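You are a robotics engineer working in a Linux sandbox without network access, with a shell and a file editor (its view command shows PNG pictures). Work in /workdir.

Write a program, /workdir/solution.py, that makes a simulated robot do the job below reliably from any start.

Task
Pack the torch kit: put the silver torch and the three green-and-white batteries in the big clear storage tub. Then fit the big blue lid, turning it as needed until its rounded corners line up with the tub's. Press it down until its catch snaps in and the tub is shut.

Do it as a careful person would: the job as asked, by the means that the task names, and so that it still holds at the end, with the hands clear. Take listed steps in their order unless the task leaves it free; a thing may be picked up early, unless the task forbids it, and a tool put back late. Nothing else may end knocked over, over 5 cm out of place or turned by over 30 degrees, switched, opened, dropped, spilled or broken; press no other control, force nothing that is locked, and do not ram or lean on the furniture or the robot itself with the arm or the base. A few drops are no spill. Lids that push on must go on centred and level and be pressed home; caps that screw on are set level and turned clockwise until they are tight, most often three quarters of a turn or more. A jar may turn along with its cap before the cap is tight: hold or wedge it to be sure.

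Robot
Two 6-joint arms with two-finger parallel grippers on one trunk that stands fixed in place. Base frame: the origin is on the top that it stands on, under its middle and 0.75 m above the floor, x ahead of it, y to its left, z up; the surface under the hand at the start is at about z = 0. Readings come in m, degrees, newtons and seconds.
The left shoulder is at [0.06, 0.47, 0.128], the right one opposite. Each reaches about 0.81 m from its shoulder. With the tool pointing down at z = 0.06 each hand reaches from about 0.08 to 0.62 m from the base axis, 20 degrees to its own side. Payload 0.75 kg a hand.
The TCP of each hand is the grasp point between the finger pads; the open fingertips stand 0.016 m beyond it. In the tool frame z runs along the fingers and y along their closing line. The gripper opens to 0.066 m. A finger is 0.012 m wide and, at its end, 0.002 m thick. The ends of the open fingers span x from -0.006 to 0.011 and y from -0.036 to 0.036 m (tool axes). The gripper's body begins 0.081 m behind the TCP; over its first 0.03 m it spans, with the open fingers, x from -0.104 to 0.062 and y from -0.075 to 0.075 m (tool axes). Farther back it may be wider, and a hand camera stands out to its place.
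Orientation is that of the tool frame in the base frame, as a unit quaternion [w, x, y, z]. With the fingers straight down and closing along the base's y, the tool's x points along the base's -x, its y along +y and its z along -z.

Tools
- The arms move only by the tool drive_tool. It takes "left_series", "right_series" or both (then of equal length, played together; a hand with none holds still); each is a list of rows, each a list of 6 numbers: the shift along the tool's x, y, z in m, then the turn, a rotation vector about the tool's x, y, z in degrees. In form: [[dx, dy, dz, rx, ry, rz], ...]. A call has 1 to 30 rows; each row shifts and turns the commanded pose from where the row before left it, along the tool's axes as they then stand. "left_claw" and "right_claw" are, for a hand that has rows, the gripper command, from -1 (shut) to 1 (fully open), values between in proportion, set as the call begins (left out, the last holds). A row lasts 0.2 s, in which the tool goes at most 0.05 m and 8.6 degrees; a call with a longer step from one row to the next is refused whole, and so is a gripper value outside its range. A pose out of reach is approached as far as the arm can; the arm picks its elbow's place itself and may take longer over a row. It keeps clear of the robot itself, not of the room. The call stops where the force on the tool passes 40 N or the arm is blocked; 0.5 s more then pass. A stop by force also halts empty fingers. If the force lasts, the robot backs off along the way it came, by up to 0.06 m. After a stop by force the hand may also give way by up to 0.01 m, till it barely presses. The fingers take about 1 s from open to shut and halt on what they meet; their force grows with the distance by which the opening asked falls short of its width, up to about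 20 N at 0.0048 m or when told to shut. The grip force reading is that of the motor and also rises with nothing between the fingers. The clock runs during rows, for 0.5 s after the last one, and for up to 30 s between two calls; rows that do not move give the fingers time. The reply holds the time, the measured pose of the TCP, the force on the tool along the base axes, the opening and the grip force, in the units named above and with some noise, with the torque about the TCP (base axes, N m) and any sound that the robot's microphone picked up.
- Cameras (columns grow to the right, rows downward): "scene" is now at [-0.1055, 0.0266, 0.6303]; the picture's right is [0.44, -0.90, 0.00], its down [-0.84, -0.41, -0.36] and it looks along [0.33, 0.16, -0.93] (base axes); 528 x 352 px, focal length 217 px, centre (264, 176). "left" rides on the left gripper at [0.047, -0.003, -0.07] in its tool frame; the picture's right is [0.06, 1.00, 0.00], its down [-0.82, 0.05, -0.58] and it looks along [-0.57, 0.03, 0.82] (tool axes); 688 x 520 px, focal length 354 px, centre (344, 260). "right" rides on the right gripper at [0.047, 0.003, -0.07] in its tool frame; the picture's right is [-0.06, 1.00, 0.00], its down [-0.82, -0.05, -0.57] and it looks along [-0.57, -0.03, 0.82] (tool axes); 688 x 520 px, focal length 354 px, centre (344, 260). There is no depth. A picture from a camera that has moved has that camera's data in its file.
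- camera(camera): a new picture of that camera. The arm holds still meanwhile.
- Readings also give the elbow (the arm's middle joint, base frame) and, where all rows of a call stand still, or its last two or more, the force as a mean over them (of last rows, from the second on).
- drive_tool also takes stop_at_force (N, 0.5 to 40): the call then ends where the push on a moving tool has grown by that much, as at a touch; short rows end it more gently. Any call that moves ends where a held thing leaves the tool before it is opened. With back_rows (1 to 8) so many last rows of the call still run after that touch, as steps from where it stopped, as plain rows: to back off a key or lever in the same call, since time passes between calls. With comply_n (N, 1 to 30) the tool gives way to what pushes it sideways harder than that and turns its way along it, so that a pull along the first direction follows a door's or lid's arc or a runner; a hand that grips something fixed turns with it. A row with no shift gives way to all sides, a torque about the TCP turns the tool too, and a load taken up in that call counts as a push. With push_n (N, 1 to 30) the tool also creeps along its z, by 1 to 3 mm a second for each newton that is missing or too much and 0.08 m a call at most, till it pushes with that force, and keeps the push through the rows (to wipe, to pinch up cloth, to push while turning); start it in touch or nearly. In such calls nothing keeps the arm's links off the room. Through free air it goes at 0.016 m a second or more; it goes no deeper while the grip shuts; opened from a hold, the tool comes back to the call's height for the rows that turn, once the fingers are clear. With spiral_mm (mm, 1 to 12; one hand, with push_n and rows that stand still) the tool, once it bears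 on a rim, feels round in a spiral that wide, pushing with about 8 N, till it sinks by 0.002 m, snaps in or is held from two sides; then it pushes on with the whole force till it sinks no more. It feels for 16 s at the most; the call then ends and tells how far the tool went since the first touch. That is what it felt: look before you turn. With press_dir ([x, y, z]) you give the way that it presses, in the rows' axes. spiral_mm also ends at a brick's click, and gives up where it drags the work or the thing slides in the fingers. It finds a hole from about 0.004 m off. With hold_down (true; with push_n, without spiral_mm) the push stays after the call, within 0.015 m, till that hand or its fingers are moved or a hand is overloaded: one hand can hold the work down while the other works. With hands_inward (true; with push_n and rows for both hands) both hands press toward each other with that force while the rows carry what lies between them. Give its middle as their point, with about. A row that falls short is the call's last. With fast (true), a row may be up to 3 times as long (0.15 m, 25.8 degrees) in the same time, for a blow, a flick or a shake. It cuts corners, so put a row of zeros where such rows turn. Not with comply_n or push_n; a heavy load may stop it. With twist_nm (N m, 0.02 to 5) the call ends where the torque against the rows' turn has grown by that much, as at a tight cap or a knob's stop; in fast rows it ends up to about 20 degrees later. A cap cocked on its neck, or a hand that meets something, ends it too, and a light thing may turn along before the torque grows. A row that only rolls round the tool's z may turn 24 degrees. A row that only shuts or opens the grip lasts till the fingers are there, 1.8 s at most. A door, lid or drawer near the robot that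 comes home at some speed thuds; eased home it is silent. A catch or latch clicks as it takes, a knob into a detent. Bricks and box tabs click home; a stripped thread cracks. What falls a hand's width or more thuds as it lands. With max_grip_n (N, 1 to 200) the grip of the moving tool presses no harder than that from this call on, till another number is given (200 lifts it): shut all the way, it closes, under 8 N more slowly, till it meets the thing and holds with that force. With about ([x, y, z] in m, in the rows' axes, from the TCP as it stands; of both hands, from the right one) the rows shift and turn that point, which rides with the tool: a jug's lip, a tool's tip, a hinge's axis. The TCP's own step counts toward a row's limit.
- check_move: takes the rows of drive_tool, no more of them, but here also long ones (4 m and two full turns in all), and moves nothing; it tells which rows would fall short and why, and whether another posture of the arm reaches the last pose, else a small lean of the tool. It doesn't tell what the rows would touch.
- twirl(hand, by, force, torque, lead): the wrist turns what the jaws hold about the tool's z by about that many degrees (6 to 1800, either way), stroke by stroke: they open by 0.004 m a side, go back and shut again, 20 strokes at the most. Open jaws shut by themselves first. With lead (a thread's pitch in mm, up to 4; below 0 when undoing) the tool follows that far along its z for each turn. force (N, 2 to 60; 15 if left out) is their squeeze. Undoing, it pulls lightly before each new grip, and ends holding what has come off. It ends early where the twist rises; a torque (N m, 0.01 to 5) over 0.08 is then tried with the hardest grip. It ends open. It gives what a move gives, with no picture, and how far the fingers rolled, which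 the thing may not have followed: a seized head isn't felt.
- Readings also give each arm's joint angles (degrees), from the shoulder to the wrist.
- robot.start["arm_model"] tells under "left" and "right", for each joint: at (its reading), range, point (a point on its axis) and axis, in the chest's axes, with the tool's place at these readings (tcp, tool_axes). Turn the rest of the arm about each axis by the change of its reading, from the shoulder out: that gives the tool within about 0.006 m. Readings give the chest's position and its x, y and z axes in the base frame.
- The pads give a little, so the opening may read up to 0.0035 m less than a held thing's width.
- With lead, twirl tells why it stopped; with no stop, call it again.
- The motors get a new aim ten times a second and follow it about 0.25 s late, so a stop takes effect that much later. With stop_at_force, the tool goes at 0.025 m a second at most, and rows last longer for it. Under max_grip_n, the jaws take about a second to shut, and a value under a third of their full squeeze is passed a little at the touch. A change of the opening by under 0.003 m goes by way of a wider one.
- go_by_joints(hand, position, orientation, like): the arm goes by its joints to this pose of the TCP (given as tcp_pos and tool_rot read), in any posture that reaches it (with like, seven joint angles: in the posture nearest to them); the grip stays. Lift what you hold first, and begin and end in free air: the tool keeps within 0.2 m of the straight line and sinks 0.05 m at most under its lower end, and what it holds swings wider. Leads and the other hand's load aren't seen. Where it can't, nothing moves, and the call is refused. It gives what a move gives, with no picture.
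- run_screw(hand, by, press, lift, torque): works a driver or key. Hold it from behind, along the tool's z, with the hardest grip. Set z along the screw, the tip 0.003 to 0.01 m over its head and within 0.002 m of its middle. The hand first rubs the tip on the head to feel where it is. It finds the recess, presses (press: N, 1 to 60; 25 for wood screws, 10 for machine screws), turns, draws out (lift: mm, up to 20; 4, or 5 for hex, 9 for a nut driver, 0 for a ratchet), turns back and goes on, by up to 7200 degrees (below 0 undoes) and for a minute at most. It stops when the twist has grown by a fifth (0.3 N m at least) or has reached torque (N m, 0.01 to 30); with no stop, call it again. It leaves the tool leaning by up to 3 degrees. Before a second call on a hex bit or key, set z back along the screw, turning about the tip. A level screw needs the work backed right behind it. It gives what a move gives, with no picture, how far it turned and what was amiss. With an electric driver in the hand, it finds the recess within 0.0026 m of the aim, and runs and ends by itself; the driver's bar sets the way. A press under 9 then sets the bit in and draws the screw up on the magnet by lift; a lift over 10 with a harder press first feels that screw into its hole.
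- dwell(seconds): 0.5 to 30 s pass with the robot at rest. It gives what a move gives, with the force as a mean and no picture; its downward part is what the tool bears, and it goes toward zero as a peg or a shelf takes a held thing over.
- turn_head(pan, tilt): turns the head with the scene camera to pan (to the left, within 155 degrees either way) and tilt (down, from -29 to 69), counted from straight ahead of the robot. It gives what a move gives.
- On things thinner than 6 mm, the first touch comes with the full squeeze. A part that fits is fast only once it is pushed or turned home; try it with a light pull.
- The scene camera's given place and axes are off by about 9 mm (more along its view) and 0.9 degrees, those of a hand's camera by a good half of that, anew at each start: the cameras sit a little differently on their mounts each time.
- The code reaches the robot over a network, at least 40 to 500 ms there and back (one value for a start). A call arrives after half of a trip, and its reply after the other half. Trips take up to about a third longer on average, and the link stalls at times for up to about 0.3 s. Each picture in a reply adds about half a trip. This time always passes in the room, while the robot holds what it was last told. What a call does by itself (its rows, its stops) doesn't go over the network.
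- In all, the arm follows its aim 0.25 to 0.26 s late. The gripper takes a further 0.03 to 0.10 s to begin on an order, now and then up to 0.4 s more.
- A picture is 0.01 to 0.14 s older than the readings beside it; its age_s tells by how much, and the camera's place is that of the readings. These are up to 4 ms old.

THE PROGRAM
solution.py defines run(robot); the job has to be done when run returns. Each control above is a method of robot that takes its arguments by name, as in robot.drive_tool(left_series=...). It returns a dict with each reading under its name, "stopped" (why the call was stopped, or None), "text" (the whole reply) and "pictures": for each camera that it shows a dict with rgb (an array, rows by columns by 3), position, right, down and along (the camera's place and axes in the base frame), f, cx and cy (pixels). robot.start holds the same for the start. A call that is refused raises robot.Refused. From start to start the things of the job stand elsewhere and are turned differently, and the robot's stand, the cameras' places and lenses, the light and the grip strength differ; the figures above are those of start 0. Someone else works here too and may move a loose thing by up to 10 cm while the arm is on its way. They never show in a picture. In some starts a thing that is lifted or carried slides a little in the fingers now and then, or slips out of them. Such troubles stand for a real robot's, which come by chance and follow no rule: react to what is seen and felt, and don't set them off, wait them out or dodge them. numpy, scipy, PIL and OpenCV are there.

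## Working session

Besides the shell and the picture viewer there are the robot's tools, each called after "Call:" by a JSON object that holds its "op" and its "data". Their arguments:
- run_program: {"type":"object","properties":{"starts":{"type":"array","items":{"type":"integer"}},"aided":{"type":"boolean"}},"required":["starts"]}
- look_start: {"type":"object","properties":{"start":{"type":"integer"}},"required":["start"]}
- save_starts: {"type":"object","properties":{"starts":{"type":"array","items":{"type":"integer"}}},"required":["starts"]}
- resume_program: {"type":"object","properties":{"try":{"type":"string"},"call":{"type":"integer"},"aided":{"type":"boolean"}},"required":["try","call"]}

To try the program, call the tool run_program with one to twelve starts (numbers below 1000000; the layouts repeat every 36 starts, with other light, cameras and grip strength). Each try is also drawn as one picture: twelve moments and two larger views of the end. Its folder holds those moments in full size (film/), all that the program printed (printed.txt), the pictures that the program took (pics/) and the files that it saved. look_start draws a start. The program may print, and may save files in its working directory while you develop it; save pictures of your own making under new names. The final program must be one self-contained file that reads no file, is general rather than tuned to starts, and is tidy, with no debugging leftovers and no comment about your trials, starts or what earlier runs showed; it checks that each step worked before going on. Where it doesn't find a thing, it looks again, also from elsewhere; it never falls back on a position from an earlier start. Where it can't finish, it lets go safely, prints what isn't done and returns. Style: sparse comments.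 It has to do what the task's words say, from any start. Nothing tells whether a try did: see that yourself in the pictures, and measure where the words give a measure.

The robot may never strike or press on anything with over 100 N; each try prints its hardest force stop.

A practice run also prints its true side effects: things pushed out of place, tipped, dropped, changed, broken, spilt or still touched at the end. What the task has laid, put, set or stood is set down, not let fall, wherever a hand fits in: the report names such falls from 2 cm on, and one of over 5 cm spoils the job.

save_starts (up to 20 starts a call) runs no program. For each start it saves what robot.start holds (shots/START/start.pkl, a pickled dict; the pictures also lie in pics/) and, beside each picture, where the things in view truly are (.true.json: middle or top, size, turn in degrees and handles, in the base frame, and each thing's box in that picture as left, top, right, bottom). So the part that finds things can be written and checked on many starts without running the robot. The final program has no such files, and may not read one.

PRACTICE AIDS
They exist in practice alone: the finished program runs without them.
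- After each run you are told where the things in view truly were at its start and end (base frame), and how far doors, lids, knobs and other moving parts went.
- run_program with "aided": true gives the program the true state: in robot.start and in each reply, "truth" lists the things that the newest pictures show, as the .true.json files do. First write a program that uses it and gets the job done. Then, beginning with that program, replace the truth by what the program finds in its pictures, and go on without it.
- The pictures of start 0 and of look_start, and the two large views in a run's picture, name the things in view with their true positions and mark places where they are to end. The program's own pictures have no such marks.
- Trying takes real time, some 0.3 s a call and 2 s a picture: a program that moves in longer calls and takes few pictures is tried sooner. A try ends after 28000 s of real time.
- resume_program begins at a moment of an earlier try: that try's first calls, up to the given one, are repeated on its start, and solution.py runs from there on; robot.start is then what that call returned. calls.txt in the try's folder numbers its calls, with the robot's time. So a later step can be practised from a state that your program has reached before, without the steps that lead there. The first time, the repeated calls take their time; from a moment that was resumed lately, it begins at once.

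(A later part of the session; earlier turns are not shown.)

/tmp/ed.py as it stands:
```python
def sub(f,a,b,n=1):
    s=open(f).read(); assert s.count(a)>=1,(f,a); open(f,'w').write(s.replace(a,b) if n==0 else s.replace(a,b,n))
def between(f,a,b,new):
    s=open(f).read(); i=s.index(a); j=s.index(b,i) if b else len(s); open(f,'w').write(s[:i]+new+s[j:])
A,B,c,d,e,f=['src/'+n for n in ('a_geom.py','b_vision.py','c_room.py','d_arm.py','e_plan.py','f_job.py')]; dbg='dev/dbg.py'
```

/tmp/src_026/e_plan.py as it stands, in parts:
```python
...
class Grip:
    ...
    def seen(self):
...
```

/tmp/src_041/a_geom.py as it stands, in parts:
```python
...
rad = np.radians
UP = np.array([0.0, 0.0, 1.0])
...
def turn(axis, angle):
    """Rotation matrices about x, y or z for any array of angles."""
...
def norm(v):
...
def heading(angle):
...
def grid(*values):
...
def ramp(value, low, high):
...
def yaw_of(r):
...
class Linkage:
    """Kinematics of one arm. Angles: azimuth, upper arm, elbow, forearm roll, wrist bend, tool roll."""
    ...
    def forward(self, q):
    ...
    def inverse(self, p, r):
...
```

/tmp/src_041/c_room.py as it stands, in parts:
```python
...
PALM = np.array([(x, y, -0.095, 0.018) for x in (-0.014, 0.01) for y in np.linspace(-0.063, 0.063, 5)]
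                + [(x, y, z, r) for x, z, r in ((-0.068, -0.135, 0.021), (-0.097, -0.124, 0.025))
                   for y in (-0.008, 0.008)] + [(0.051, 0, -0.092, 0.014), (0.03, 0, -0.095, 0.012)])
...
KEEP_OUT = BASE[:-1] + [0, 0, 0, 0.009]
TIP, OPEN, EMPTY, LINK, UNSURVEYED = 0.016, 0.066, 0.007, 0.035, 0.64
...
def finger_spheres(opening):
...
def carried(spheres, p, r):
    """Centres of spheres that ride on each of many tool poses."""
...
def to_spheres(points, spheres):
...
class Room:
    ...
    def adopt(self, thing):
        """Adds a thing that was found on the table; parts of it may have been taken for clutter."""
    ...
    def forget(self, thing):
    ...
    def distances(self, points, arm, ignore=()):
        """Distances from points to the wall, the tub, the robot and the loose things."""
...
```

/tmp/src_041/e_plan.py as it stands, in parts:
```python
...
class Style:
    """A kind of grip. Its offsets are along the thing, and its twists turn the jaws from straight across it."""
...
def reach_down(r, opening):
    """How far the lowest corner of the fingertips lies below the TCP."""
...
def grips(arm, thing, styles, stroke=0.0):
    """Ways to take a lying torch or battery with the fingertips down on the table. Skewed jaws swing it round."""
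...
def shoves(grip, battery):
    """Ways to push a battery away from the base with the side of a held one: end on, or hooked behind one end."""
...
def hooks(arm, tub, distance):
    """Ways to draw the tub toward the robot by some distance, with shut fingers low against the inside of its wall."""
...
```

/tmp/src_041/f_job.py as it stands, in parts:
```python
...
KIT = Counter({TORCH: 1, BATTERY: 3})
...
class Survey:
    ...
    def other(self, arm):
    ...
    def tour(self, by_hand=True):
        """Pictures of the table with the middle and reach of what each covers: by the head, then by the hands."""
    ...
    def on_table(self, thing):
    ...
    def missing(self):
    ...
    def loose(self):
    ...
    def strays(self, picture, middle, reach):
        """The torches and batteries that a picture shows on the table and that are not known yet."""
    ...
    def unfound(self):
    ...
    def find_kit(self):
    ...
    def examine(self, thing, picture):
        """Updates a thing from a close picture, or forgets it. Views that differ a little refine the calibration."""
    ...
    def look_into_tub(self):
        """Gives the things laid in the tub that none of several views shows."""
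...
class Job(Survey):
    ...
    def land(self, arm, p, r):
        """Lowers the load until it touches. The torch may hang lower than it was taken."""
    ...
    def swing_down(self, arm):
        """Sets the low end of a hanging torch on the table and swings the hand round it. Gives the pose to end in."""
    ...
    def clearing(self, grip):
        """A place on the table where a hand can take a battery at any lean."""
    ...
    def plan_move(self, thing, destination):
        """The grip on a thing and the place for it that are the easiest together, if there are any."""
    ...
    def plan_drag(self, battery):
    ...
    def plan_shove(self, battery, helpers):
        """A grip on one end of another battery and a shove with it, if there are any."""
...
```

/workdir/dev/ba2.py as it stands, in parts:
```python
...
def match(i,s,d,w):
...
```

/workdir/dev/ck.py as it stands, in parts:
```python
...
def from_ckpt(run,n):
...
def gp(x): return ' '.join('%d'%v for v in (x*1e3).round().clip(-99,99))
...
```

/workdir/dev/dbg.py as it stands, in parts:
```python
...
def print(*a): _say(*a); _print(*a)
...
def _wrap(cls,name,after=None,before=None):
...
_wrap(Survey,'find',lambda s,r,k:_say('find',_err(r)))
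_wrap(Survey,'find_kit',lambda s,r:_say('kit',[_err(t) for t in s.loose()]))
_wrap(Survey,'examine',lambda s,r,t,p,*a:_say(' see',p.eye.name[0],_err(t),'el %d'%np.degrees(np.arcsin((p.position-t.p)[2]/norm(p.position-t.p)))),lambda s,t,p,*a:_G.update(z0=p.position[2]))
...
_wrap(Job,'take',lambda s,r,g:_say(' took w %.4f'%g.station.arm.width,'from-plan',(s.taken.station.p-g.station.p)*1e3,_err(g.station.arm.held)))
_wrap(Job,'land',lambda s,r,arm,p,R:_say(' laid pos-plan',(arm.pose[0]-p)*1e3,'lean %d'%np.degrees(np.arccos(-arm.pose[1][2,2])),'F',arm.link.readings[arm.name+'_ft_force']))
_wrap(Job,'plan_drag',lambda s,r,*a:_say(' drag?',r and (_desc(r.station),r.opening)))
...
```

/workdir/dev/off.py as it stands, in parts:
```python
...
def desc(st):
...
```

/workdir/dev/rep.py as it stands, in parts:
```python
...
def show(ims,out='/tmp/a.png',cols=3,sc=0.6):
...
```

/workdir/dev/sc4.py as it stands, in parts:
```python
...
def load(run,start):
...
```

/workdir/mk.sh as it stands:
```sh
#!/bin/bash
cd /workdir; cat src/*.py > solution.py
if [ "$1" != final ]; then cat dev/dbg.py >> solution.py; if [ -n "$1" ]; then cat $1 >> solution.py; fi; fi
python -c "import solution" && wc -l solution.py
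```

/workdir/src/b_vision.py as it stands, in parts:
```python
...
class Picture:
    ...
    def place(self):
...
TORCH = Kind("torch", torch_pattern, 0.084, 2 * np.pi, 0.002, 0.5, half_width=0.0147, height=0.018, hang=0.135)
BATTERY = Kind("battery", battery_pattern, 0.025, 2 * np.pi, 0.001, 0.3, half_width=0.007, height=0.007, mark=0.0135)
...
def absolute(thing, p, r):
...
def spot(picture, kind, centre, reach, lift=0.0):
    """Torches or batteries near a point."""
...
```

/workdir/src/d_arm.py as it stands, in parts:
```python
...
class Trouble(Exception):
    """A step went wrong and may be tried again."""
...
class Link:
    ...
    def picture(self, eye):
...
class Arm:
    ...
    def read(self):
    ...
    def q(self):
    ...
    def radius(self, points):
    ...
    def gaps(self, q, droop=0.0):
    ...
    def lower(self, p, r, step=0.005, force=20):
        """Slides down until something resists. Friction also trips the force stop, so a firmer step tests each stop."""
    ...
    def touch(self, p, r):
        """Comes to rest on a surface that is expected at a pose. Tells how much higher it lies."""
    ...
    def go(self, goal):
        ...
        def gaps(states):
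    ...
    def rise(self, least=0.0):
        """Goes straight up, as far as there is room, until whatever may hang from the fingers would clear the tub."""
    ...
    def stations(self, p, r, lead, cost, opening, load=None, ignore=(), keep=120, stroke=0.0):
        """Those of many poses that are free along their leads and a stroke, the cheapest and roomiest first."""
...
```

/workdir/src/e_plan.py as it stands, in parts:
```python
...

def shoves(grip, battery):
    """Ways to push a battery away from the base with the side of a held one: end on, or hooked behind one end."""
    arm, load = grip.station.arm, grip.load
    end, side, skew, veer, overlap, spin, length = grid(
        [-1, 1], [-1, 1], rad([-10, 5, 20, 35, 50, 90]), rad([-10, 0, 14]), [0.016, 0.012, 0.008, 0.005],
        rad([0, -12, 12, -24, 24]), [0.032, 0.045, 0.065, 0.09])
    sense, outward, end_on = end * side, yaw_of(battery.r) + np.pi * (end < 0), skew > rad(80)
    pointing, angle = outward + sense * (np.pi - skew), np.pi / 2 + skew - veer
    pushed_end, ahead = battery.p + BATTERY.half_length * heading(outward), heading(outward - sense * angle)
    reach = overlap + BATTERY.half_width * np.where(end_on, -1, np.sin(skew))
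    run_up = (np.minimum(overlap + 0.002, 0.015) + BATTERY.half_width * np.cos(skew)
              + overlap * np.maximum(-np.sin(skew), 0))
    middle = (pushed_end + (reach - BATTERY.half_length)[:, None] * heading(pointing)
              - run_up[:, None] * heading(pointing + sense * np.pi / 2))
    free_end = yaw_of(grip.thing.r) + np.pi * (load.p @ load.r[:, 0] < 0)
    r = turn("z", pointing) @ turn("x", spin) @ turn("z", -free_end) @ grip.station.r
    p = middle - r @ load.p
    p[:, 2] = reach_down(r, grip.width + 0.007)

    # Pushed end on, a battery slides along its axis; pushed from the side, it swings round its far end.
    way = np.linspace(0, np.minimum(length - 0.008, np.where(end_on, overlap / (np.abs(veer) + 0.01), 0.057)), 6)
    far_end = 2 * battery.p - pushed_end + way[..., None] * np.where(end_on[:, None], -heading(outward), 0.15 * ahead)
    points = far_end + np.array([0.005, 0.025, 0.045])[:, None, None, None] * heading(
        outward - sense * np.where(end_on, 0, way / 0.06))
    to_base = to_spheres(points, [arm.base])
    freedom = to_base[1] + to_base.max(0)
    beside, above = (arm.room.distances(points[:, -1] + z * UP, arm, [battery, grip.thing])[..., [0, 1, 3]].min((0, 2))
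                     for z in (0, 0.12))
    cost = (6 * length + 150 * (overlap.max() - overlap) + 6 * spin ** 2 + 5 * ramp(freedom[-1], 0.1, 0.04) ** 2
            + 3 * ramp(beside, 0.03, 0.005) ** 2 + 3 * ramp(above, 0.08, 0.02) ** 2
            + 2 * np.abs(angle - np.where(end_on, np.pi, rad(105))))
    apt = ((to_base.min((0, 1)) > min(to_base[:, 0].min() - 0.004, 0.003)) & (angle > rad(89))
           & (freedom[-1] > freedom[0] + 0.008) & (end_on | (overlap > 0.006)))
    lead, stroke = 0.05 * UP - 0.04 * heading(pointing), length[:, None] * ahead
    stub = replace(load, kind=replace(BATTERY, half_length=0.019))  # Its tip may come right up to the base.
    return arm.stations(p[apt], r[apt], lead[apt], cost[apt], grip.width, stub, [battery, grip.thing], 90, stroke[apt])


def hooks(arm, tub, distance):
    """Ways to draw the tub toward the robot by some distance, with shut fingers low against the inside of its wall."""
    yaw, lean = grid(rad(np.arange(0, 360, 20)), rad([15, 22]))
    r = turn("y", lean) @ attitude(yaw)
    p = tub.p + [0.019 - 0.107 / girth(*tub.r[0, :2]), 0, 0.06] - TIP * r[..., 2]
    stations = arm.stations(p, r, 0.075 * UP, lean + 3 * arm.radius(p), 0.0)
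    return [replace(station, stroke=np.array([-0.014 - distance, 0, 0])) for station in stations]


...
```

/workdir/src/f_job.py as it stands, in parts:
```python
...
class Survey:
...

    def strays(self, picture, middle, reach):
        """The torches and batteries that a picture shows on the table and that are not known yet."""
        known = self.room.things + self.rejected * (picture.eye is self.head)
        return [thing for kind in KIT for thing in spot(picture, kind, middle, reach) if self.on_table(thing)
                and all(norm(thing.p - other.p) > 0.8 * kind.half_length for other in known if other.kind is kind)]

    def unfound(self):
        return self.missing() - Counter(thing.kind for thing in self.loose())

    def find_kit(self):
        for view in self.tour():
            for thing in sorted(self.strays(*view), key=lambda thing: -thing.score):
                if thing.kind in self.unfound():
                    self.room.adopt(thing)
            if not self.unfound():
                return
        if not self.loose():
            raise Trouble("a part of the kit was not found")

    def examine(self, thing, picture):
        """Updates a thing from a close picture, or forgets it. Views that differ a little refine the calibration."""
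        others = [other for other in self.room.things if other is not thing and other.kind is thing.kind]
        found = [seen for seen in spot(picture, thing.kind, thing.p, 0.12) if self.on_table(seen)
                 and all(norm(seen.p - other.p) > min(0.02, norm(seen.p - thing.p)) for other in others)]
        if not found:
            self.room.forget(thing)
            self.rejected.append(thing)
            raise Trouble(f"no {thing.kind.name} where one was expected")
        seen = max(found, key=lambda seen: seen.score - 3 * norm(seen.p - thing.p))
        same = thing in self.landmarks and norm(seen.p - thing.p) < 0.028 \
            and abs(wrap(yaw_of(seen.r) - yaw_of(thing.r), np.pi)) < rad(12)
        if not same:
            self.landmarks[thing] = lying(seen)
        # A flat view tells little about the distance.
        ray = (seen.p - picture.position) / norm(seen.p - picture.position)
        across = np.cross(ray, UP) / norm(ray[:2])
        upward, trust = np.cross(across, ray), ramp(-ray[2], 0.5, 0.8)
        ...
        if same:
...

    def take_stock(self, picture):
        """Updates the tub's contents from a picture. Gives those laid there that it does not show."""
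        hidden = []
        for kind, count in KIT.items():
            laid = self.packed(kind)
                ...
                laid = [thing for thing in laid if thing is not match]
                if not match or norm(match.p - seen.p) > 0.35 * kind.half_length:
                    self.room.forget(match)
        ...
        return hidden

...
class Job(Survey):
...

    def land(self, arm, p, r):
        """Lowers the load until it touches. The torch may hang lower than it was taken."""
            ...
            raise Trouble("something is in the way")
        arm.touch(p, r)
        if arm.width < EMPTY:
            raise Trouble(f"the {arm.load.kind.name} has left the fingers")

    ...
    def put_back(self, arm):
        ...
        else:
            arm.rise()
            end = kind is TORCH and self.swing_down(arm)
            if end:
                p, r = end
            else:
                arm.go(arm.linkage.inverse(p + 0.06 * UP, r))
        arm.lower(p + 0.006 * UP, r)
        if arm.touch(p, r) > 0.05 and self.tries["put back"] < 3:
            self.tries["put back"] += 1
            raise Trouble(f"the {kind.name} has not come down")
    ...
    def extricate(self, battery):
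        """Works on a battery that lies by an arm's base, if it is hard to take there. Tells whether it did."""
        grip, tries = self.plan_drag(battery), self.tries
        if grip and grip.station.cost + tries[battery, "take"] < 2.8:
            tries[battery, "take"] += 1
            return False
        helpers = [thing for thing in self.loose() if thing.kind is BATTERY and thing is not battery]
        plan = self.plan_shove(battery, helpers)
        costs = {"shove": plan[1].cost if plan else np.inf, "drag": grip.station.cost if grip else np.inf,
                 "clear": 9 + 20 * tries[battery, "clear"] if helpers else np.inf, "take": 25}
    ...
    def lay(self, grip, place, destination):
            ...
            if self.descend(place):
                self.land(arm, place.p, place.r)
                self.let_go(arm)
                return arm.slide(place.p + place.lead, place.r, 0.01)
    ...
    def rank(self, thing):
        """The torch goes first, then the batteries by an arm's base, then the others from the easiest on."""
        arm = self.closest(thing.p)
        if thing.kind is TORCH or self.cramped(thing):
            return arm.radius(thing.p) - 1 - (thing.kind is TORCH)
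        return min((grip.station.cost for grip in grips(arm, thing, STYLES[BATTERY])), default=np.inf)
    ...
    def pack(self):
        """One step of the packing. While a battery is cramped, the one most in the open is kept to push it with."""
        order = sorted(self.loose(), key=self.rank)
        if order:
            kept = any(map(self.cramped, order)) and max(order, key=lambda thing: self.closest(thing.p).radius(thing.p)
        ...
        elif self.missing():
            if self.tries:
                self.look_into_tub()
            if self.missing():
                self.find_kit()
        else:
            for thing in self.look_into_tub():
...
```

```bash
cd /workdir && cat dev/rep.py; ls dev; cat > /tmp/ko.py <<'EOF'
exec(open('dev/rep.py').read())
import glob,os
rows=[]
for f in sorted(glob.glob('runs/0[2-4]*/dbg.pkl')):
    run=f.split('/')[1]
    try: D=pickle.load(open(f,'rb'))
    except Exception as e: continue
    st=D['start']
    if 'arm_model' not in st: continue
    K={n:Linkage(st['arm_model'][n],np.array(st['chest position'])) for n in('left','right')}
    for p in D['plays']:
        k=K[p['arm']]
        if 'w' not in p: continue
        bare=np.vstack([finger_spheres(p['w']),PALM])
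        def g(q):
            c=carried(bare,*k.forward(q[None]))[0]-k.shoulder*[1,1,0]
            d=cdist(c,KEEP_OUT[:,:3])-KEEP_OUT[:,3]-bare[:,3:]
            i,j=np.unravel_index(d.argmin(),d.shape); return d.min()*1e3,(i%7 if i<28 else i-28+10),j
        a,b=g(p['aims'][-1]),g(p['after'])
        if a[0]<9:
            pa,ra=k.forward(p['aims'][-1]); pb,rb=k.forward(p['after'])
            rows.append((run,p['n'],p['arm'],p['aims'][-1],p['after'],p['w']))
            print(run,p['n'],'w%d'%(p['w']*1e3),'ko %.1f -> %.1f'%(a[0],b[0]),'h%d b%d'%b[1:],'d',((pb-pa)*1e3).round(),'z %.0f'%(pb[2]*1e3),'lean %d roll %d'%(np.degrees(np.arccos(-rb[2,2])),np.degrees(np.arcsin(rb[2,1]))),'dq4 %.1f'%np.degrees(p['after'][4]-p['aims'][-1][4]))
    del D
pickle.dump(rows,open('/tmp/ko.pkl','wb'))
EOF
python /tmp/ko.py > /tmp/ko.txt; wc -l /tmp/ko.txt; awk 'NR%3==0' /tmp/ko.txt | head -110
```

```text
import pickle,sys,time,glob
exec(''.join(open(f).read() for f in sorted(glob.glob('src/[a-f]_*.py'))))
np.set_printoptions(precision=1, suppress=True, linewidth=220)
NM={TORCH:'torch',BATTERY:'battery',TUB:'clear storage tub',LID:'blue tub lid'}
class Run:
    def __init__(s,run):
        D=pickle.load(open(glob.glob(f'runs/{run}/dbg.pkl')[0],'rb')); s.S=S=D['start']; s.plays=D['plays']
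        s.K={h:Linkage(S['arm_model'][h],np.array(S['chest position'])) for h in ('left','right')}
        s.E={h:Eye(h,S,s.K.get(h)) for h in ('left','right','scene')}
        s.P={p['n']:p for p in D['pics']}
    def pic(s,n,errors=None):
        p=s.P[n]; e=s.E[p['cam']]; e.error=(errors or p['errors'])[p['cam']]; return Picture(e,p['data'])
    def true(s,n,kind):
        dz={TUB:.054,LID:.007,TORCH:.004,BATTERY:0}[kind]
        return [Thing(kind,np.array(t['centre'])-dz*UP,turn('z',rad(t['yaw']))) for t in s.P[n]['truth'] or [] if t['name']==NM[kind] and (kind is not BATTERY or t['centre'][1]>-.5)]
def show(ims,out='/tmp/a.png',cols=3,sc=0.6):
    ims=[cv2.resize(np.clip(i,0,255).astype(np.uint8),None,fx=sc,fy=sc,interpolation=cv2.INTER_AREA) for i in ims]
    ims=[i if i.ndim==3 else np.dstack([i]*3) for i in ims]
    H=max(i.shape[0] for i in ims);W=max(i.shape[1] for i in ims)
    ims=[cv2.copyMakeBorder(i,0,H-i.shape[0],0,W-i.shape[1],0) for i in ims]
    while len(ims)%cols: ims.append(np.zeros_like(ims[0]))
    cv2.imwrite(out,np.vstack([np.hstack(ims[i:i+cols]) for i in range(0,len(ims),cols)])[...,::-1])
ba.pkl
ba.py
ba2.py
ck.py
col.py
crop.py
db.py
dbg.py
e1.py
e10.py
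e11.py
e2.py
e3.py
e4.py
e5.py
e6.py
e7.py
e8.py
e9.py
fit0.py
fric.py
gap.py
hand.py
hang.py
hang2.py
hang3.py
held.py
kin0.py
lay.py
lg.sh
lw.py
m.png
m2.png
mont.py
near.py
off.py
off2.py
ov.py
ov.txt
ov0.png
ov1.png
ov2.png
ov2.py
ov3.png
pl.py
rect.py
rep.py
sag1.py
sag2.py
sag3.py
sc4.py
sc5.py
sc6.py
selfc.py
selfc2.py
selfc3.py
sh.py
slack.py
t1.py
t2.py
t_cal.py
t_cal2.py
t_scene.py
t_self.py
t_wall.py
tilt.py
trk.py
tub.py
why.py
why2.py
x1.py
x2.py
x3.py
x4.py
x5.py
x6.py
x7.py
xlib.py
329 /tmp/ko.txt
022_start6 232 w34 ko 5.5 -> 7.8 h24 b0 d [ 2. -4.  8.] z 22 lean 36 roll 8 dq4 0.1
022_start6 235 w23 ko 5.6 -> 9.0 h24 b0 d [ 3. -3.  7.] z 22 lean 36 roll 8 dq4 -0.1
023_start2 164 w31 ko 5.0 -> 9.5 h2 b0 d [ 4. -8.  8.] z 44 lean 26 roll -24 dq4 2.2
023_start2 167 w31 ko 5.0 -> 9.1 h2 b0 d [ 3. -7.  7.] z 43 lean 26 roll -24 dq4 2.0
023_start2 170 w31 ko 8.4 -> 14.1 h1 b0 d [  3. -11.  21.] z 63 lean 28 roll -26 dq4 6.4
023_start2 188 w31 ko 4.6 -> 10.0 h3 b0 d [ 5. -2.  6.] z 42 lean 27 roll -24 dq4 1.5
023_start2 191 w31 ko 4.6 -> 9.5 h3 b0 d [ 4. -2.  6.] z 42 lean 27 roll -24 dq4 1.4
023_start2 196 w43 ko 5.2 -> 12.8 h1 b0 d [ 4. -8. 21.] z 61 lean 28 roll -26 dq4 6.5
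023_start2 213 w31 ko 4.8 -> 9.0 h2 b0 d [ 3. -5.  8.] z 44 lean 27 roll -24 dq4 2.4
023_start2 216 w31 ko 0.2 -> 8.2 h2 b0 d [  5. -11.  20.] z 44 lean 27 roll -25 dq4 6.0
023_start2 220 w43 ko 3.8 -> 10.9 h1 b0 d [ 3. -9. 24.] z 68 lean 28 roll -26 dq4 7.3
023_start2 243 w31 ko 5.4 -> 9.1 h2 b0 d [ 4. -1.  7.] z 24 lean 26 roll -24 dq4 1.9
023_start7 102 w31 ko 0.8 -> 3.9 h3 b1 d [1. 5. 6.] z 27 lean 29 roll 24 dq4 1.8
023_start7 105 w20 ko 3.9 -> 3.5 h3 b1 d [ 0. -2.  1.] z 27 lean 29 roll 24 dq4 0.4
023_start7 108 w11 ko 2.0 -> 0.8 h3 b1 d [-1. -2.  3.] z 29 lean 30 roll 25 dq4 1.4
023_start7 163 w32 ko 6.2 -> 5.1 h2 b0 d [-2.  1.  3.] z 30 lean 21 roll 15 dq4 1.5
026_start35 135 w13 ko 9.0 -> 27.3 h2 b3 d [  1. -19.   3.] z 32 lean 31 roll 18 dq4 -1.2
027_start0 128 w30 ko 0.7 -> 2.9 h1 b0 d [ 2. -1. -0.] z 25 lean 45 roll -16 dq4 0.1
027_start0 131 w30 ko 2.3 -> -0.0 h1 b0 d [-1.  1.  3.] z 27 lean 46 roll -16 dq4 1.2
027_start0 134 w20 ko -0.9 -> 2.5 h1 b0 d [ 6. -2.  5.] z 23 lean 45 roll -16 dq4 1.8
027_start0 138 w11 ko 2.0 -> 2.4 h1 b0 d [ 2. -1.  4.] z 27 lean 45 roll -17 dq4 1.4
027_start11 128 w34 ko 4.9 -> 8.4 h2 b0 d [6. 1. 6.] z 30 lean 47 roll 16 dq4 1.8
027_start11 132 w21 ko 6.4 -> 8.0 h2 b0 d [ 2. -1.  4.] z 28 lean 48 roll 16 dq4 1.6
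027_start11 138 w12 ko 8.5 -> 4.5 h1 b0 d [-5.  1. -3.] z 43 lean 47 roll 16 dq4 -0.1
027_start35 95 w33 ko 1.5 -> 2.9 h1 b0 d [ 2. -1. -0.] z 26 lean 37 roll -8 dq4 0.2
027_start35 98 w20 ko 2.7 -> 0.6 h1 b0 d [-0. -2.  6.] z 31 lean 38 roll -9 dq4 2.1
027_start35 101 w20 ko 0.0 -> 3.3 h2 b0 d [5. 0. 5.] z 23 lean 37 roll -8 dq4 1.4
027_start35 105 w12 ko 3.5 -> 1.3 h1 b0 d [-2.  2.  3.] z 26 lean 38 roll -9 dq4 1.3
027_start35 136 w29 ko 4.6 -> 7.1 h2 b0 d [ 5. -4.  6.] z 27 lean 48 roll 24 dq4 2.1
027_start35 139 w30 ko 5.8 -> 5.6 h2 b0 d [0. 0. 0.] z 28 lean 49 roll 24 dq4 0.0
027_start35 142 w20 ko 4.9 -> 1.5 h1 b0 d [0. 2. 6.] z 34 lean 51 roll 25 dq4 2.2
027_start35 146 w12 ko 2.9 -> 3.7 h0 b0 d [-2. -0. -2.] z 49 lean 50 roll 25 dq4 0.0
027_start35 171 w30 ko 7.5 -> 9.5 h2 b0 d [ 1. -3.  2.] z 23 lean 49 roll -24 dq4 1.1
027_start5 96 w34 ko 2.0 -> 6.5 h1 b1 d [ 5. -3.  3.] z 27 lean 36 roll -26 dq4 1.1
027_start5 99 w21 ko 8.3 -> 8.7 h1 b0 d [ 1. -1.  8.] z 35 lean 38 roll -27 dq4 2.9
027_start5 102 w20 ko 3.2 -> 8.9 h2 b0 d [ 8. -2.  6.] z 22 lean 35 roll -26 dq4 1.4
027_start5 176 w32 ko 4.6 -> 5.6 h1 b0 d [-1. -1.  1.] z 25 lean 41 roll -26 dq4 0.3
027_start5 179 w32 ko 5.4 -> 5.3 h1 b0 d [0. 0. 0.] z 23 lean 41 roll -26 dq4 0.0
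027_start5 182 w21 ko 4.2 -> 5.0 h1 b0 d [-0. -3.  6.] z 22 lean 41 roll -27 dq4 1.6
027_start5 203 w33 ko 6.6 -> 8.5 h0 b0 d [ 3. -1.  1.] z 40 lean 41 roll -26 dq4 0.4
027_start5 206 w33 ko -1.5 -> 5.1 h1 b0 d [11. -7. 17.] z 33 lean 41 roll -26 dq4 4.9
027_start5 210 w65 ko -1.7 -> 4.2 h0 b1 d [ 6. -4. 13.] z 46 lean 43 roll -27 dq4 4.6
028_start5 237 w31 ko 8.2 -> 9.3 h3 b0 d [ 3. -1.  8.] z 23 lean 36 roll 21 dq4 2.5
028_start5 241 w20 ko 7.2 -> 8.6 h3 b0 d [3. 0. 5.] z 20 lean 35 roll 21 dq4 1.6
033_start0 104 w32 ko 7.8 -> 11.6 h0 b0 d [ 3. -4.  0.] z 40 lean 36 roll 7 dq4 0.0
033_start0 107 w31 ko 2.6 -> 5.5 h2 b0 d [ 4. -1.  2.] z 19 lean 36 roll 8 dq4 0.8
033_start0 110 w21 ko 2.8 -> 4.9 h2 b0 d [ 1. -1. -1.] z 19 lean 36 roll 8 dq4 0.8
033_start0 229 w34 ko 6.4 -> 8.0 h3 b1 d [1. 1. 1.] z 39 lean 29 roll 12 dq4 0.3
033_start0 233 w34 ko 7.8 -> 7.8 h4 b1 d [0. 0. 0.] z 18 lean 29 roll 12 dq4 0.0
033_start1 140 w13 ko 8.6 -> 8.6 h4 b3 d [-0.  0. -0.] z 17 lean 16 roll -10 dq4 -0.0
033_start35 224 w31 ko 3.9 -> 6.8 h1 b0 d [ 3. -6.  7.] z 24 lean 43 roll -8 dq4 2.1
033_start35 227 w31 ko 3.8 -> 1.6 h0 b0 d [1. 1. 3.] z 31 lean 45 roll -8 dq4 1.3
033_start35 230 w19 ko 6.4 -> 10.0 h1 b0 d [ 4. -7.  6.] z 23 lean 43 roll -8 dq4 1.7
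033_start35 526 w12 ko 8.6 -> 11.9 h23 b0 d [ 0. -4.  4.] z 17 lean 22 roll 0 dq4 0.2
033_start35 608 w31 ko 3.9 -> 6.4 h2 b0 d [ 0. -6.  7.] z 26 lean 39 roll 18 dq4 1.9
033_start35 635 w32 ko 5.0 -> 7.0 h2 b0 d [ 2. -2. -0.] z 27 lean 40 roll 17 dq4 0.5
033_start35 639 w41 ko 6.8 -> 5.7 h1 b3 d [-2. -0.  1.] z 27 lean 40 roll 17 dq4 0.4
033_start35 664 w31 ko 5.5 -> 7.6 h1 b0 d [ 5. -4.  7.] z 27 lean 42 roll 24 dq4 2.2
033_start35 667 w32 ko 6.7 -> 6.8 h1 b0 d [ 0. -0.  0.] z 28 lean 42 roll 23 dq4 0.0
033_start35 670 w20 ko 4.5 -> 4.7 h2 b0 d [ 4. -1.  5.] z 25 lean 42 roll 24 dq4 1.5
033_start35 673 w13 ko 3.0 -> 2.6 h2 b0 d [0. 0. 1.] z 27 lean 43 roll 24 dq4 0.2
033_start5 189 w36 ko 6.4 -> 4.5 h2 b0 d [-2. -1.  3.] z 27 lean 32 roll -26 dq4 1.4
033_start5 192 w22 ko 4.2 -> 10.0 h3 b0 d [ 7. -2.  5.] z 22 lean 30 roll -25 dq4 1.0
034_start1 187 w35 ko 2.1 -> 4.1 h0 b2 d [-3. -3.  4.] z 18 lean 37 roll -17 dq4 1.4
034_start1 190 w21 ko 7.6 -> 6.0 h0 b2 d [-3.  3.  2.] z 22 lean 38 roll -18 dq4 1.0
034_start1 193 w20 ko 8.6 -> 8.2 h2 b3 d [0. 1. 0.] z 17 lean 37 roll -17 dq4 0.2
034_start35 123 w31 ko 5.9 -> 8.6 h1 b0 d [ 2. -2. -1.] z 25 lean 43 roll -7 dq4 0.1
034_start35 126 w31 ko 8.3 -> 5.4 h2 b0 d [-2.  3.  2.] z 21 lean 45 roll -7 dq4 0.9
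034_start35 129 w21 ko 6.7 -> 9.8 h2 b0 d [-1. -2. -1.] z 19 lean 44 roll -7 dq4 1.2
034_start35 132 w21 ko 7.4 -> 7.2 h2 b0 d [ 0.  0. -0.] z 20 lean 42 roll -7 dq4 -0.0
034_start5 100 w35 ko 3.0 -> 5.8 h2 b1 d [ 4. -2.  9.] z 25 lean 31 roll -26 dq4 2.5
034_start5 103 w21 ko 3.6 -> 9.5 h3 b0 d [ 7. -2.  6.] z 22 lean 30 roll -25 dq4 1.4
034_start5 161 w35 ko 5.6 -> 4.9 h1 b1 d [-0.  0.  5.] z 30 lean 33 roll -27 dq4 2.1
034_start5 164 w21 ko 4.5 -> 8.1 h3 b0 d [ 4. -0.  4.] z 23 lean 31 roll -25 dq4 1.1
041_start35 136 w32 ko 4.4 -> 8.2 h2 b3 d [-3. -7.  5.] z 24 lean 45 roll 12 dq4 2.2
041_start35 139 w32 ko 2.3 -> 8.9 h2 b3 d [-4. -7. -1.] z 29 lean 44 roll 12 dq4 1.5
041_start35 143 w43 ko 1.2 -> 7.6 h2 b3 d [-3. -7. -1.] z 29 lean 44 roll 12 dq4 1.4
041_start35 172 w32 ko 3.1 -> 7.2 h2 b0 d [ 3. -5.  4.] z 23 lean 39 roll -15 dq4 1.4
041_start35 175 w32 ko 2.1 -> 5.9 h2 b0 d [ 2. -5.  3.] z 27 lean 39 roll -15 dq4 1.0
041_start35 178 w20 ko 2.8 -> 6.7 h2 b0 d [ 2. -4.  2.] z 26 lean 38 roll -15 dq4 0.5
041_start35 181 w12 ko 7.9 -> 7.2 h3 b0 d [-1.  1.  1.] z 25 lean 38 roll -15 dq4 0.4
041_start35 333 w31 ko 6.5 -> 8.1 h0 b3 d [-0. -4.  3.] z 27 lean 60 roll -25 dq4 1.2
041_start35 336 w32 ko 1.7 -> 7.0 h0 b3 d [ 0. -5. -3.] z 27 lean 61 roll -25 dq4 1.5
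041_start35 339 w21 ko 1.4 -> 5.9 h0 b3 d [ 0. -4. -3.] z 28 lean 61 roll -25 dq4 1.4
041_start35 342 w21 ko 4.9 -> 3.6 h0 b3 d [2. 1. 1.] z 26 lean 61 roll -25 dq4 0.5
041_start35 365 w32 ko 7.7 -> 9.8 h0 b0 d [ 1. -2.  0.] z 27 lean 60 roll -25 dq4 0.5
041_start35 369 w31 ko 4.9 -> 7.7 h0 b3 d [-0. -5.  4.] z 27 lean 61 roll -24 dq4 1.6
041_start35 372 w31 ko 1.5 -> 6.7 h0 b3 d [-3. -5. -3.] z 27 lean 61 roll -24 dq4 1.4
041_start35 375 w21 ko 5.7 -> 5.7 h0 b3 d [-3. -5.  6.] z 25 lean 61 roll -25 dq4 2.7
041_start35 378 w12 ko 4.2 -> 3.8 h0 b3 d [0. 1. 0.] z 25 lean 60 roll -25 dq4 -0.0
041_start35 402 w30 ko 6.2 -> 10.5 h0 b3 d [-0. -6.  3.] z 27 lean 60 roll -25 dq4 1.2
041_start35 405 w31 ko 1.4 -> 6.3 h0 b0 d [ 2. -5. -1.] z 29 lean 60 roll -25 dq4 1.3
041_start35 408 w20 ko 5.5 -> 6.7 h0 b3 d [ 2. -5.  6.] z 25 lean 60 roll -25 dq4 1.8
041_start35 411 w11 ko 4.7 -> 3.0 h0 b3 d [-0.  1.  1.] z 26 lean 61 roll -25 dq4 0.3
041_start35 435 w61 ko 6.3 -> 7.1 h0 b0 d [11.  0.  6.] z 34 lean 61 roll -26 dq4 1.6
041_start35 455 w31 ko 6.2 -> 9.0 h0 b3 d [-2. -4.  3.] z 27 lean 60 roll -25 dq4 1.4
041_start35 458 w31 ko 1.0 -> 7.3 h0 b0 d [ 1. -6. -3.] z 28 lean 61 roll -25 dq4 1.7
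041_start35 461 w31 ko 0.8 -> 6.7 h0 b0 d [ 2. -5. -3.] z 29 lean 61 roll -25 dq4 1.7
041_start35 464 w19 ko 5.5 -> 5.0 h0 b3 d [ 1. -2.  4.] z 24 lean 61 roll -24 dq4 1.5
041_start35 467 w12 ko 4.7 -> 4.1 h0 b3 d [1. 1. 0.] z 25 lean 61 roll -24 dq4 0.0
041_start5 112 w35 ko 7.1 -> 10.6 h4 b0 d [ 0. -4.  4.] z 17 lean 22 roll -5 dq4 1.0
041_start5 117 w21 ko 8.3 -> 7.6 h4 b0 d [0. 1. 0.] z 17 lean 22 roll -5 dq4 0.2
041_start5 135 w12 ko 5.0 -> 9.9 h0 b0 d [-2. -5. -3.] z 77 lean 22 roll -5 dq4 -0.9
041_start5 140 w12 ko 3.0 -> 11.7 h0 b0 d [ 2. -6. 14.] z 90 lean 22 roll -5 dq4 3.1
041_start5 145 w12 ko 4.6 -> 10.6 h0 b0 d [ 4. -4. 67.] z 89 lean 22 roll -5 dq4 18.3
041_start5 152 w12 ko 3.4 -> 13.3 h0 b0 d [ 3. -4. 23.] z 99 lean 22 roll -5 dq4 5.5
041_start5 157 w12 ko 4.6 -> 8.7 h0 b0 d [ 4. -5. 58.] z 80 lean 22 roll -5 dq4 15.7
041_start5 164 w12 ko 3.5 -> 12.2 h0 b0 d [ 3. -5. 16.] z 91 lean 22 roll -5 dq4 3.7
041_start5 169 w12 ko 4.3 -> 13.1 h0 b0 d [ 3. -5. 74.] z 96 lean 23 roll -5 dq4 20.0
```

```bash
cd /workdir && cat dev/off.py; cat > /tmp/t5.py <<'EOF'
exec(open("dev/ck.py").read().rsplit("if __name__",1)[0])
job=from_ckpt('041_start35',110); room=job.room; L=job.arms[0]
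near=lambda x,y:min(room.things,key=lambda t:norm(t.p[:2]-[x,y]))
th=near(.081,.384); th.p[:2]=.081,.384; th.r=turn('z',rad(-94))
room.forget(near(.154,.421))
w=job.plan_shove(th,[t for t in job.loose() if t.kind is BATTERY and t is not th])
print(w and (desc(w[0].station),desc(w[1]),(w[1].p*1e3).round(),(w[1].stroke*1e3).round()))
outward = (th.p - L.linkage.shoulder) * [1, 1, 0] / L.radius(th.p)
for op in (0.032,0.04):
  G=grips(L,th,[Style(0.014,op,(0.018,0.016,0.02,-0.018,-0.016,-0.02),range(-24,25,6))],0.035*outward)
  for g in sorted(G,key=lambda g:g.station.cost)[:8]:
    S=g.station; print(op,desc(S),(g.load.p*1e3).round(),(S.p*1e3).round(),gp(room.gaps(L,L.linkage.inverse(S.p,S.r)[None],g.opening,None,[th],True)[0]))
EOF
python /tmp/t5.py
```

```text
import pickle,sys,time,glob
exec(''.join(open(f).read() for f in sorted(glob.glob('src/[a-f]_*.py'))))
sys.path.insert(0,'dev'); from lay import things,STARTS
np.set_printoptions(precision=3, suppress=True, linewidth=200)
class FakeLink:
    def __init__(s,S): s.readings=dict(S)
def setq(arm,q):
    p,r=arm.linkage.forward(q); x,y,z,w=Rotation.from_matrix(r).as_quat()
    arm.link.readings[arm.name+'_tcp_pos']=p; arm.link.readings[arm.name+'_tool_rot']=[w,x,y,z]
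def world(s):
    S=pickle.load(open(f'shots/{s}/start.pkl','rb')); T=things(s)
    link=FakeLink(S); room=Room(); rng=np.random.default_rng(0)
    room.arms=[Arm(h,link,room,rng) for h in('left','right')]
    mk=lambda k,t,z:Thing(k,np.array([*t['centre'][:2],z]),turn('z',rad(t['yaw'])))
    room.wall=0.38 if s%36 in(5,8,12) else 0.43
    for t in T:
        n=t['name']
        if 'storage' in n: room.tub=mk(TUB,t,0)
        if n=='blue tub lid': room.lid=mk(LID,t,0)
        if n=='torch': room.things.append(mk(TORCH,t,.018))
        if n=='battery' and t['centre'][1]>0: room.things.append(mk(BATTERY,t,.007))
        if n=='eraser': room.clutter.append(np.array([[*(np.array(t['centre'])+heading(rad(t['yaw']))*u)[:2],0.003,0.013] for u in np.linspace(-.035,.035,5)]))
        if n=='surface spray bottle': room.clutter.append(np.array([[t['centre'][0]+.01,t['centre'][1],z,r] for z,r in((.03,.045),(.075,.045),(.12,.045),(.18,.065))]))
    if room.lid is None: room.lid=Thing(LID,room.tub.p*[1,1,0]+[0.01,-0.29,0],np.eye(3))
    for a in room.arms: setq(a,REST); a.margin=0.02
    return room
def desc(st):
    r=st.r; return '%s c%.1f e%d l%2d r%2d'%(st.arm.name[0],st.cost,np.degrees(st.entry[2]),np.degrees(np.arccos(-r[2,2])),np.degrees(np.arcsin(abs(r[2,1]))))
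def job_for(s):
    room=world(s); job=Job.__new__(Job); job.room=room; job.arms=room.arms; job.rng=room.arms[0].rng; job.tries=Counter()
    for a in room.arms: a.reaches=lambda *a:True
    return job
if __name__=='__main__':
  for s in ([int(a) for a in sys.argv[1:]] or STARTS):
    job=job_for(s); room=job.room; t0=time.time(); out='%2d'%(s%36)
    for _ in range(8):
        if not job.loose(): break
        th=min(job.loose(),key=lambda t:(t.kind is BATTERY,job.closest(t.p).radius(t.p))); plan=job.plan_move(th,job.destination)
        if th.kind is BATTERY and job.closest(th.p).radius(th.p)<CRAMPED and (not plan or plan[0].station.cost>3.2):
            w=job.plan_shove(th,[t for t in job.loose() if t.kind is BATTERY and t is not th])
            if w:
                g,S=w; u=S.stroke/norm(S.stroke); out+=' | SHOVE(%s) %.1f'%(plan and '%.1f'%plan[0].station.cost,S.cost)
                th.p=th.p+S.stroke-0.008*u; out+=' %s'%((th.p[:2]*1e3).round()); continue
            out+=' | NOSHOVE'
        if not plan: out+=' | NONE'; room.forget(th); continue
        g,P=plan
        room.forget(th); room.put(absolute(g.load,P.p,P.r))
        out+=' | %s%s >%s%s'%(desc(g.station),{.066:"E",.03:"s",.034:"S"}.get(g.opening,""),'' if job.in_tub(room.things[-1]) else 'RELAY',desc(P)[1:])
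    try: g,seat=job.plan_lid([g for a in job.arms for g in pinches(a,room.lid)]); out+=' | LID %s >%s'%(desc(g.station),desc(seat)[1:])
    except Trouble: out+=' | LID NONE'
    print(out,'%.0fs'%(time.time()-t0),flush=True)
None
0.032 l c3.5 e118 l42 r 6 [15. -0. 27.] [ 78. 355.  17.] 99 38 5 18 99 69 16 31
0.032 l c3.6 e117 l43 r12 [15. -0. 29.] [ 77. 354.  18.] 99 38 6 18 99 70 17 35
0.032 l c3.6 e118 l42 r 0 [15. -0. 25.] [ 79. 356.  16.] 99 38 4 18 99 68 15 27
0.032 l c3.6 e117 l42 r 6 [15.  0. 27.] [ 80. 355.  17.] 99 38 4 18 99 66 16 24
0.032 l c4.0 e118 l42 r 6 [13. -0. 26.] [ 78. 357.  17.] 99 38 3 18 99 70 14 31
0.032 l c4.1 e117 l45 r18 [15. -0. 30.] [ 75. 353.  19.] 99 38 7 17 99 71 18 40
0.032 l c4.1 e118 l43 r12 [13.  0. 27.] [ 77. 356.  18.] 99 38 4 18 99 71 15 35
0.032 l c4.1 e117 l42 r 6 [13.  0. 26.] [ 80. 357.  17.] 99 38 3 18 99 67 14 24
0.04 l c3.7 e118 l42 r 6 [15. -0. 27.] [ 78. 355.  17.] 99 38 4 18 99 69 15 31
0.04 l c3.7 e117 l43 r12 [15. -0. 29.] [ 77. 354.  18.] 99 38 5 18 99 70 17 35
0.04 l c4.0 e118 l42 r 0 [15. -0. 25.] [ 79. 356.  16.] 99 38 3 18 99 68 14 27
0.04 l c4.1 e117 l42 r 6 [15.  0. 27.] [ 80. 355.  17.] 99 38 3 18 99 66 14 24
0.04 l c4.1 e117 l45 r18 [15. -0. 30.] [ 75. 353.  19.] 99 38 7 17 99 71 18 40
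0.04 l c4.3 e118 l43 r12 [13.  0. 27.] [ 77. 356.  18.] 99 38 3 18 99 71 15 35
0.04 l c4.3 e118 l42 r 6 [13. -0. 26.] [ 78. 357.  17.] 99 38 2 18 99 70 14 31
0.04 l c4.5 e118 l45 r18 [13.  0. 29.] [ 75. 355.  19.] 99 38 5 17 99 72 16 39
```

```bash
cd /workdir && cat > /tmp/e4.py <<'EOF'
exec(open('/tmp/ed.py').read())
# finding
between(f,"    def strays(self","    def unfound(self",'''    def strays(self, picture, middle, reach):
        """The torches and batteries that a picture shows on the table and that are not known yet."""
        known = [(thing, 0.8 * thing.kind.half_length) for thing in self.room.things]
        known += [(thing, 0.02) for thing in self.rejected if picture.eye is self.head]
        return [thing for kind in KIT for thing in spot(picture, kind, middle, reach) if self.on_table(thing)
                and all(norm(thing.p - other.p) > apart for other, apart in known if other.kind is kind)]

''')
between(f,"    def find_kit(self","    def examine(self",'''    def find_kit(self, by_hand):
        for view in self.tour(by_hand):
            for thing in sorted(self.strays(*view), key=lambda thing: -thing.score):
                if thing.kind in self.unfound():
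                    self.room.adopt(thing)
            if not self.unfound():
                return

''')
sub(f,'''        """Updates the tub's contents from a picture. Gives those laid there that it does not show."""''','''        """Updates the tub's contents from a picture. Gives those laid there that it does not show.

        What was not laid there, but may have fallen in, has to show more plainly."""''')
sub(f,"if not match or norm(match.p - seen.p) > 0.35 * kind.half_length:","if norm(match.p - seen.p) > 0.35 * kind.half_length if match else seen.score > 0.5:")
sub(f,'''        order = sorted(self.loose(), key=self.rank)
        if order:''','''        if self.unfound():
            self.find_kit(by_hand=False)
        order = sorted(self.loose(), key=self.rank)
        if order:''')
sub(f,'''            if self.tries:
                self.look_into_tub()
            if self.missing():
                self.find_kit()
''','''            if self.tries:
                self.look_into_tub()
            if self.missing():
                self.find_kit(by_hand=True)
''')
# landing and putting back
between(f,"    def land(self","        arm.touch(p, r)\n        if arm.width < EMPTY",'''    def land(self, arm, p, r, early=0.014):
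        """Lowers the load until it touches, which it may do early if it hangs lower than it was taken."""
        if arm.lower(p + 0.006 * UP, r) > early:
            raise Trouble("something is in the way")
''')
sub(f,"                self.land(arm, place.p, place.r)\n","                self.land(arm, place.p, place.r, 0.038)\n")
sub(f,'''            arm.rise()
            end = kind is TORCH and self.swing_down(arm)
            if end:
                p, r = end
            else:
                arm.go(arm.linkage.inverse(p + 0.06 * UP, r))
''','''            arm.rise()
            if kind is BATTERY and (place := self.clearing(self.taken)):
                p, r = place.p, place.r
                arm.go(place.entry)
            elif kind is TORCH and (end := self.swing_down(arm)):
                p, r = end
            else:
                arm.go(arm.linkage.inverse(p + 0.06 * UP, r))
''')
# order and choice
sub(f,'''        """The torch goes first, then the batteries by an arm's base, then the others from the easiest on."""''','''        """The torch goes first, then the batteries by an arm's base from the outermost on, then the easiest others."""''')
sub(f,"return arm.radius(thing.p) - 1 - (thing.kind is TORCH)","return -arm.radius(thing.p) - (thing.kind is TORCH)")
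sub(f,'''        grip, tries = self.plan_drag(battery), self.tries
        if grip and grip.station.cost + tries[battery, "take"] < 2.8:
            tries[battery, "take"] += 1
            return False
        helpers = [thing for thing in self.loose() if thing.kind is BATTERY and thing is not battery]
        plan = self.plan_shove(battery, helpers)
''','''        plan, tries = self.plan_move(battery, self.destination), self.tries
        if plan and plan[0].station.cost + tries[battery, "take"] < 2.8:
            tries[battery, "take"] += 1
            return False
        helpers = [thing for thing in self.loose() if thing.kind is BATTERY and thing is not battery]
        grip, plan = self.plan_drag(battery), self.plan_shove(battery, helpers)
''')
between(e,"def shoves(grip","def hooks(",'''def shoves(grip, battery):
    """Ways to push a battery from the base with a held one: end on, broadside on, or hooked behind one end."""
    arm, load = grip.station.arm, grip.load
    end, side, skew, veer, overlap, spin, length = grid(
        [-1, 1], [-1, 1], rad([-10, 0, 5, 20, 35, 50, 90]), rad([-10, 0, 14]), [0.029, 0.016, 0.012, 0.008, 0.005],
        rad([0, -12, 12, -24, 24]), [0.032, 0.045, 0.065, 0.09])
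    sense, outward = end * side, yaw_of(battery.r) + np.pi * (end < 0)
    end_on, broadside = skew > rad(80), overlap > BATTERY.half_length
    pointing, angle = outward + sense * (np.pi - skew), np.pi / 2 + skew - veer
    pushed_end, ahead = battery.p + BATTERY.half_length * heading(outward), heading(outward - sense * angle)
    reach = overlap + BATTERY.half_width * np.where(end_on, -1, np.sin(skew))
    run_up = (np.minimum(overlap + 0.002, 0.015) + BATTERY.half_width * np.cos(skew)
              + overlap * np.maximum(-np.sin(skew), 0))
    middle = (pushed_end + (reach - BATTERY.half_length)[:, None] * heading(pointing)
              - run_up[:, None] * heading(pointing + sense * np.pi / 2))
    free_end = yaw_of(grip.thing.r) + np.pi * (load.p @ load.r[:, 0] < 0)
    r = turn("z", pointing) @ turn("x", spin) @ turn("z", -free_end) @ grip.station.r
    p = middle - r @ load.p
    p[:, 2] = reach_down(r, grip.width + 0.007)

    # Pushed end on, a battery slides along its axis; broadside on, it rolls; hooked, it swings round its far end.
    most = np.select([end_on, broadside], [overlap / (np.abs(veer) + 0.01), length], 0.057)
    way = np.linspace(0, np.minimum(length - 0.008, most), 6)
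    drift = np.select([end_on[:, None], broadside[:, None]], [-heading(outward), ahead], 0.15 * ahead)
    axis = heading(outward - sense * np.where(end_on | broadside, 0, way / 0.06))
    points = (2 * battery.p - pushed_end + way[..., None] * drift
              + np.array([0.005, 0.025, 0.045])[:, None, None, None] * axis)
    to_base = to_spheres(points, [arm.base])
    freedom = to_base[1] + to_base.max(0)
    beside, above = (arm.room.distances(points[:, -1] + z * UP, arm, [battery, grip.thing])[..., [0, 1, 3]].min((0, 2))
                     for z in (0, 0.12))
    cost = (6 * length + 150 * np.maximum(0.016 - overlap, 0) + 6 * spin ** 2 + 5 * ramp(freedom[-1], 0.1, 0.04) ** 2
            + 3 * ramp(beside, 0.03, 0.005) ** 2 + 3 * ramp(above, 0.08, 0.02) ** 2
            + 2 * np.abs(angle - np.where(end_on, np.pi, rad(105))))
    unjammed = to_base.min((0, 1)) > min(to_base[:, 0].min() - 0.004, 0.003)
    apt = (unjammed & (angle > rad(89)) & (freedom[-1] > freedom[0] + 0.008) & (end_on | (overlap > 0.006))
           & (broadside == (skew == 0)))
    lead, stroke = 0.05 * UP - 0.04 * heading(pointing), length[:, None] * ahead
    stub = replace(load, kind=replace(BATTERY, half_length=0.019))  # Its tip may come right up to the base.
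    return arm.stations(p[apt], r[apt], lead[apt], cost[apt], grip.width, stub, [battery, grip.thing], 90, stroke[apt])


''')
sub(dbg,"_wrap(Survey,'find_kit',lambda s,r:","_wrap(Survey,'find_kit',lambda s,r,**k:")
sub(dbg,"_wrap(Job,'land',lambda s,r,arm,p,R:","_wrap(Job,'land',lambda s,r,arm,p,R,*a:")
EOF
python /tmp/e4.py && ./mk.sh && python --version && cat > /tmp/t5.py <<'EOF'
exec(open("dev/ck.py").read().rsplit("if __name__",1)[0])
job=from_ckpt('041_start35',110); room=job.room; L=job.arms[0]
near=lambda x,y:min(room.things,key=lambda t:norm(t.p[:2]-[x,y]))
th=near(.081,.384); th.p[:2]=.081,.384; th.r=turn('z',rad(-94))
room.forget(near(.154,.421))
for P,yaw in (((.081,.384),-94),((.084,.383),-94),((.076,.397),-80),((.06,.385),90),((.096,.374),59),((.047,.389),8),((-.001,.387),116)):
    th.p[:2]=P; th.r=turn('z',rad(yaw)); t0=time.time()
    w=job.plan_shove(th,[t for t in job.loose() if t.kind is BATTERY and t is not th])
    print(P,yaw,w and (desc(w[0].station),desc(w[1]),(w[1].p*1e3).round(),(w[1].stroke*1e3).round(),'helper',(absolute(w[0].load,w[1].p,w[1].r).p*1e3).round(),int(np.degrees(yaw_of(absolute(w[0].load,w[1].p,w[1].r).r)))),'%.0fs'%(time.time()-t0))
EOF
python /tmp/t5.py
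```

```text
2171 solution.py
Python 3.13.15
(0.081, 0.384) -94 ('l c0.9 e142 l27 r 0', 'l c4.4 e123 l30 r12', array([ 58., 344.,  19.]), array([90., -6.,  0.]), 'helper', array([ 58., 365.,   9.]), -93) 5s
(0.084, 0.383) -94 ('l c0.9 e142 l27 r 0', 'l c3.8 e123 l30 r12', array([ 61., 343.,  19.]), array([90.,  9.,  0.]), 'helper', array([ 61., 364.,   9.]), -93) 5s
(0.076, 0.397) -80 None 3s
(0.06, 0.385) 90 ('l c0.5 e138 l21 r 0', 'l c4.9 e123 l24 r12', array([ 46., 328.,  19.]), array([32.,  3.,  0.]), 'helper', array([ 42., 346.,   9.]), -69) 8s
(0.096, 0.374) 59 ('l c0.5 e133 l14 r 0', 'l c1.4 e128 l14 r 0', array([ 64., 329.,  17.]), array([ 64., -11.,   0.]), 'helper', array([ 63., 346.,   7.]), -85) 13s
(0.047, 0.389) 8 ('l c0.9 e142 l27 r 0', 'l c5.6 e123 l30 r12', array([ 83., 346.,  19.]), array([-89., -13.,   0.]), 'helper', array([ 82., 367.,   9.]), -81) 12s
(-0.001, 0.387) 116 ('l c0.5 e138 l21 r 0', 'l c2.8 e123 l24 r12', array([ 23., 334.,  19.]), array([-45.,  -4.,   0.]), 'helper', array([ 28., 353.,   9.]), -99) 13s
```

```bash
cd /workdir && cat > /tmp/e5.py <<'EOF'
exec(open('/tmp/ed.py').read())
sub(f,'''"drag": grip.station.cost if grip else np.inf,''','''"drag": grip.station.cost + 1 if grip else np.inf,''')
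EOF
python /tmp/e5.py && ./mk.sh && awk 'length>120{print FILENAME": "FNR": "length}' src/*.py; cp -r src /tmp/src_042
```

```text
2171 solution.py
```

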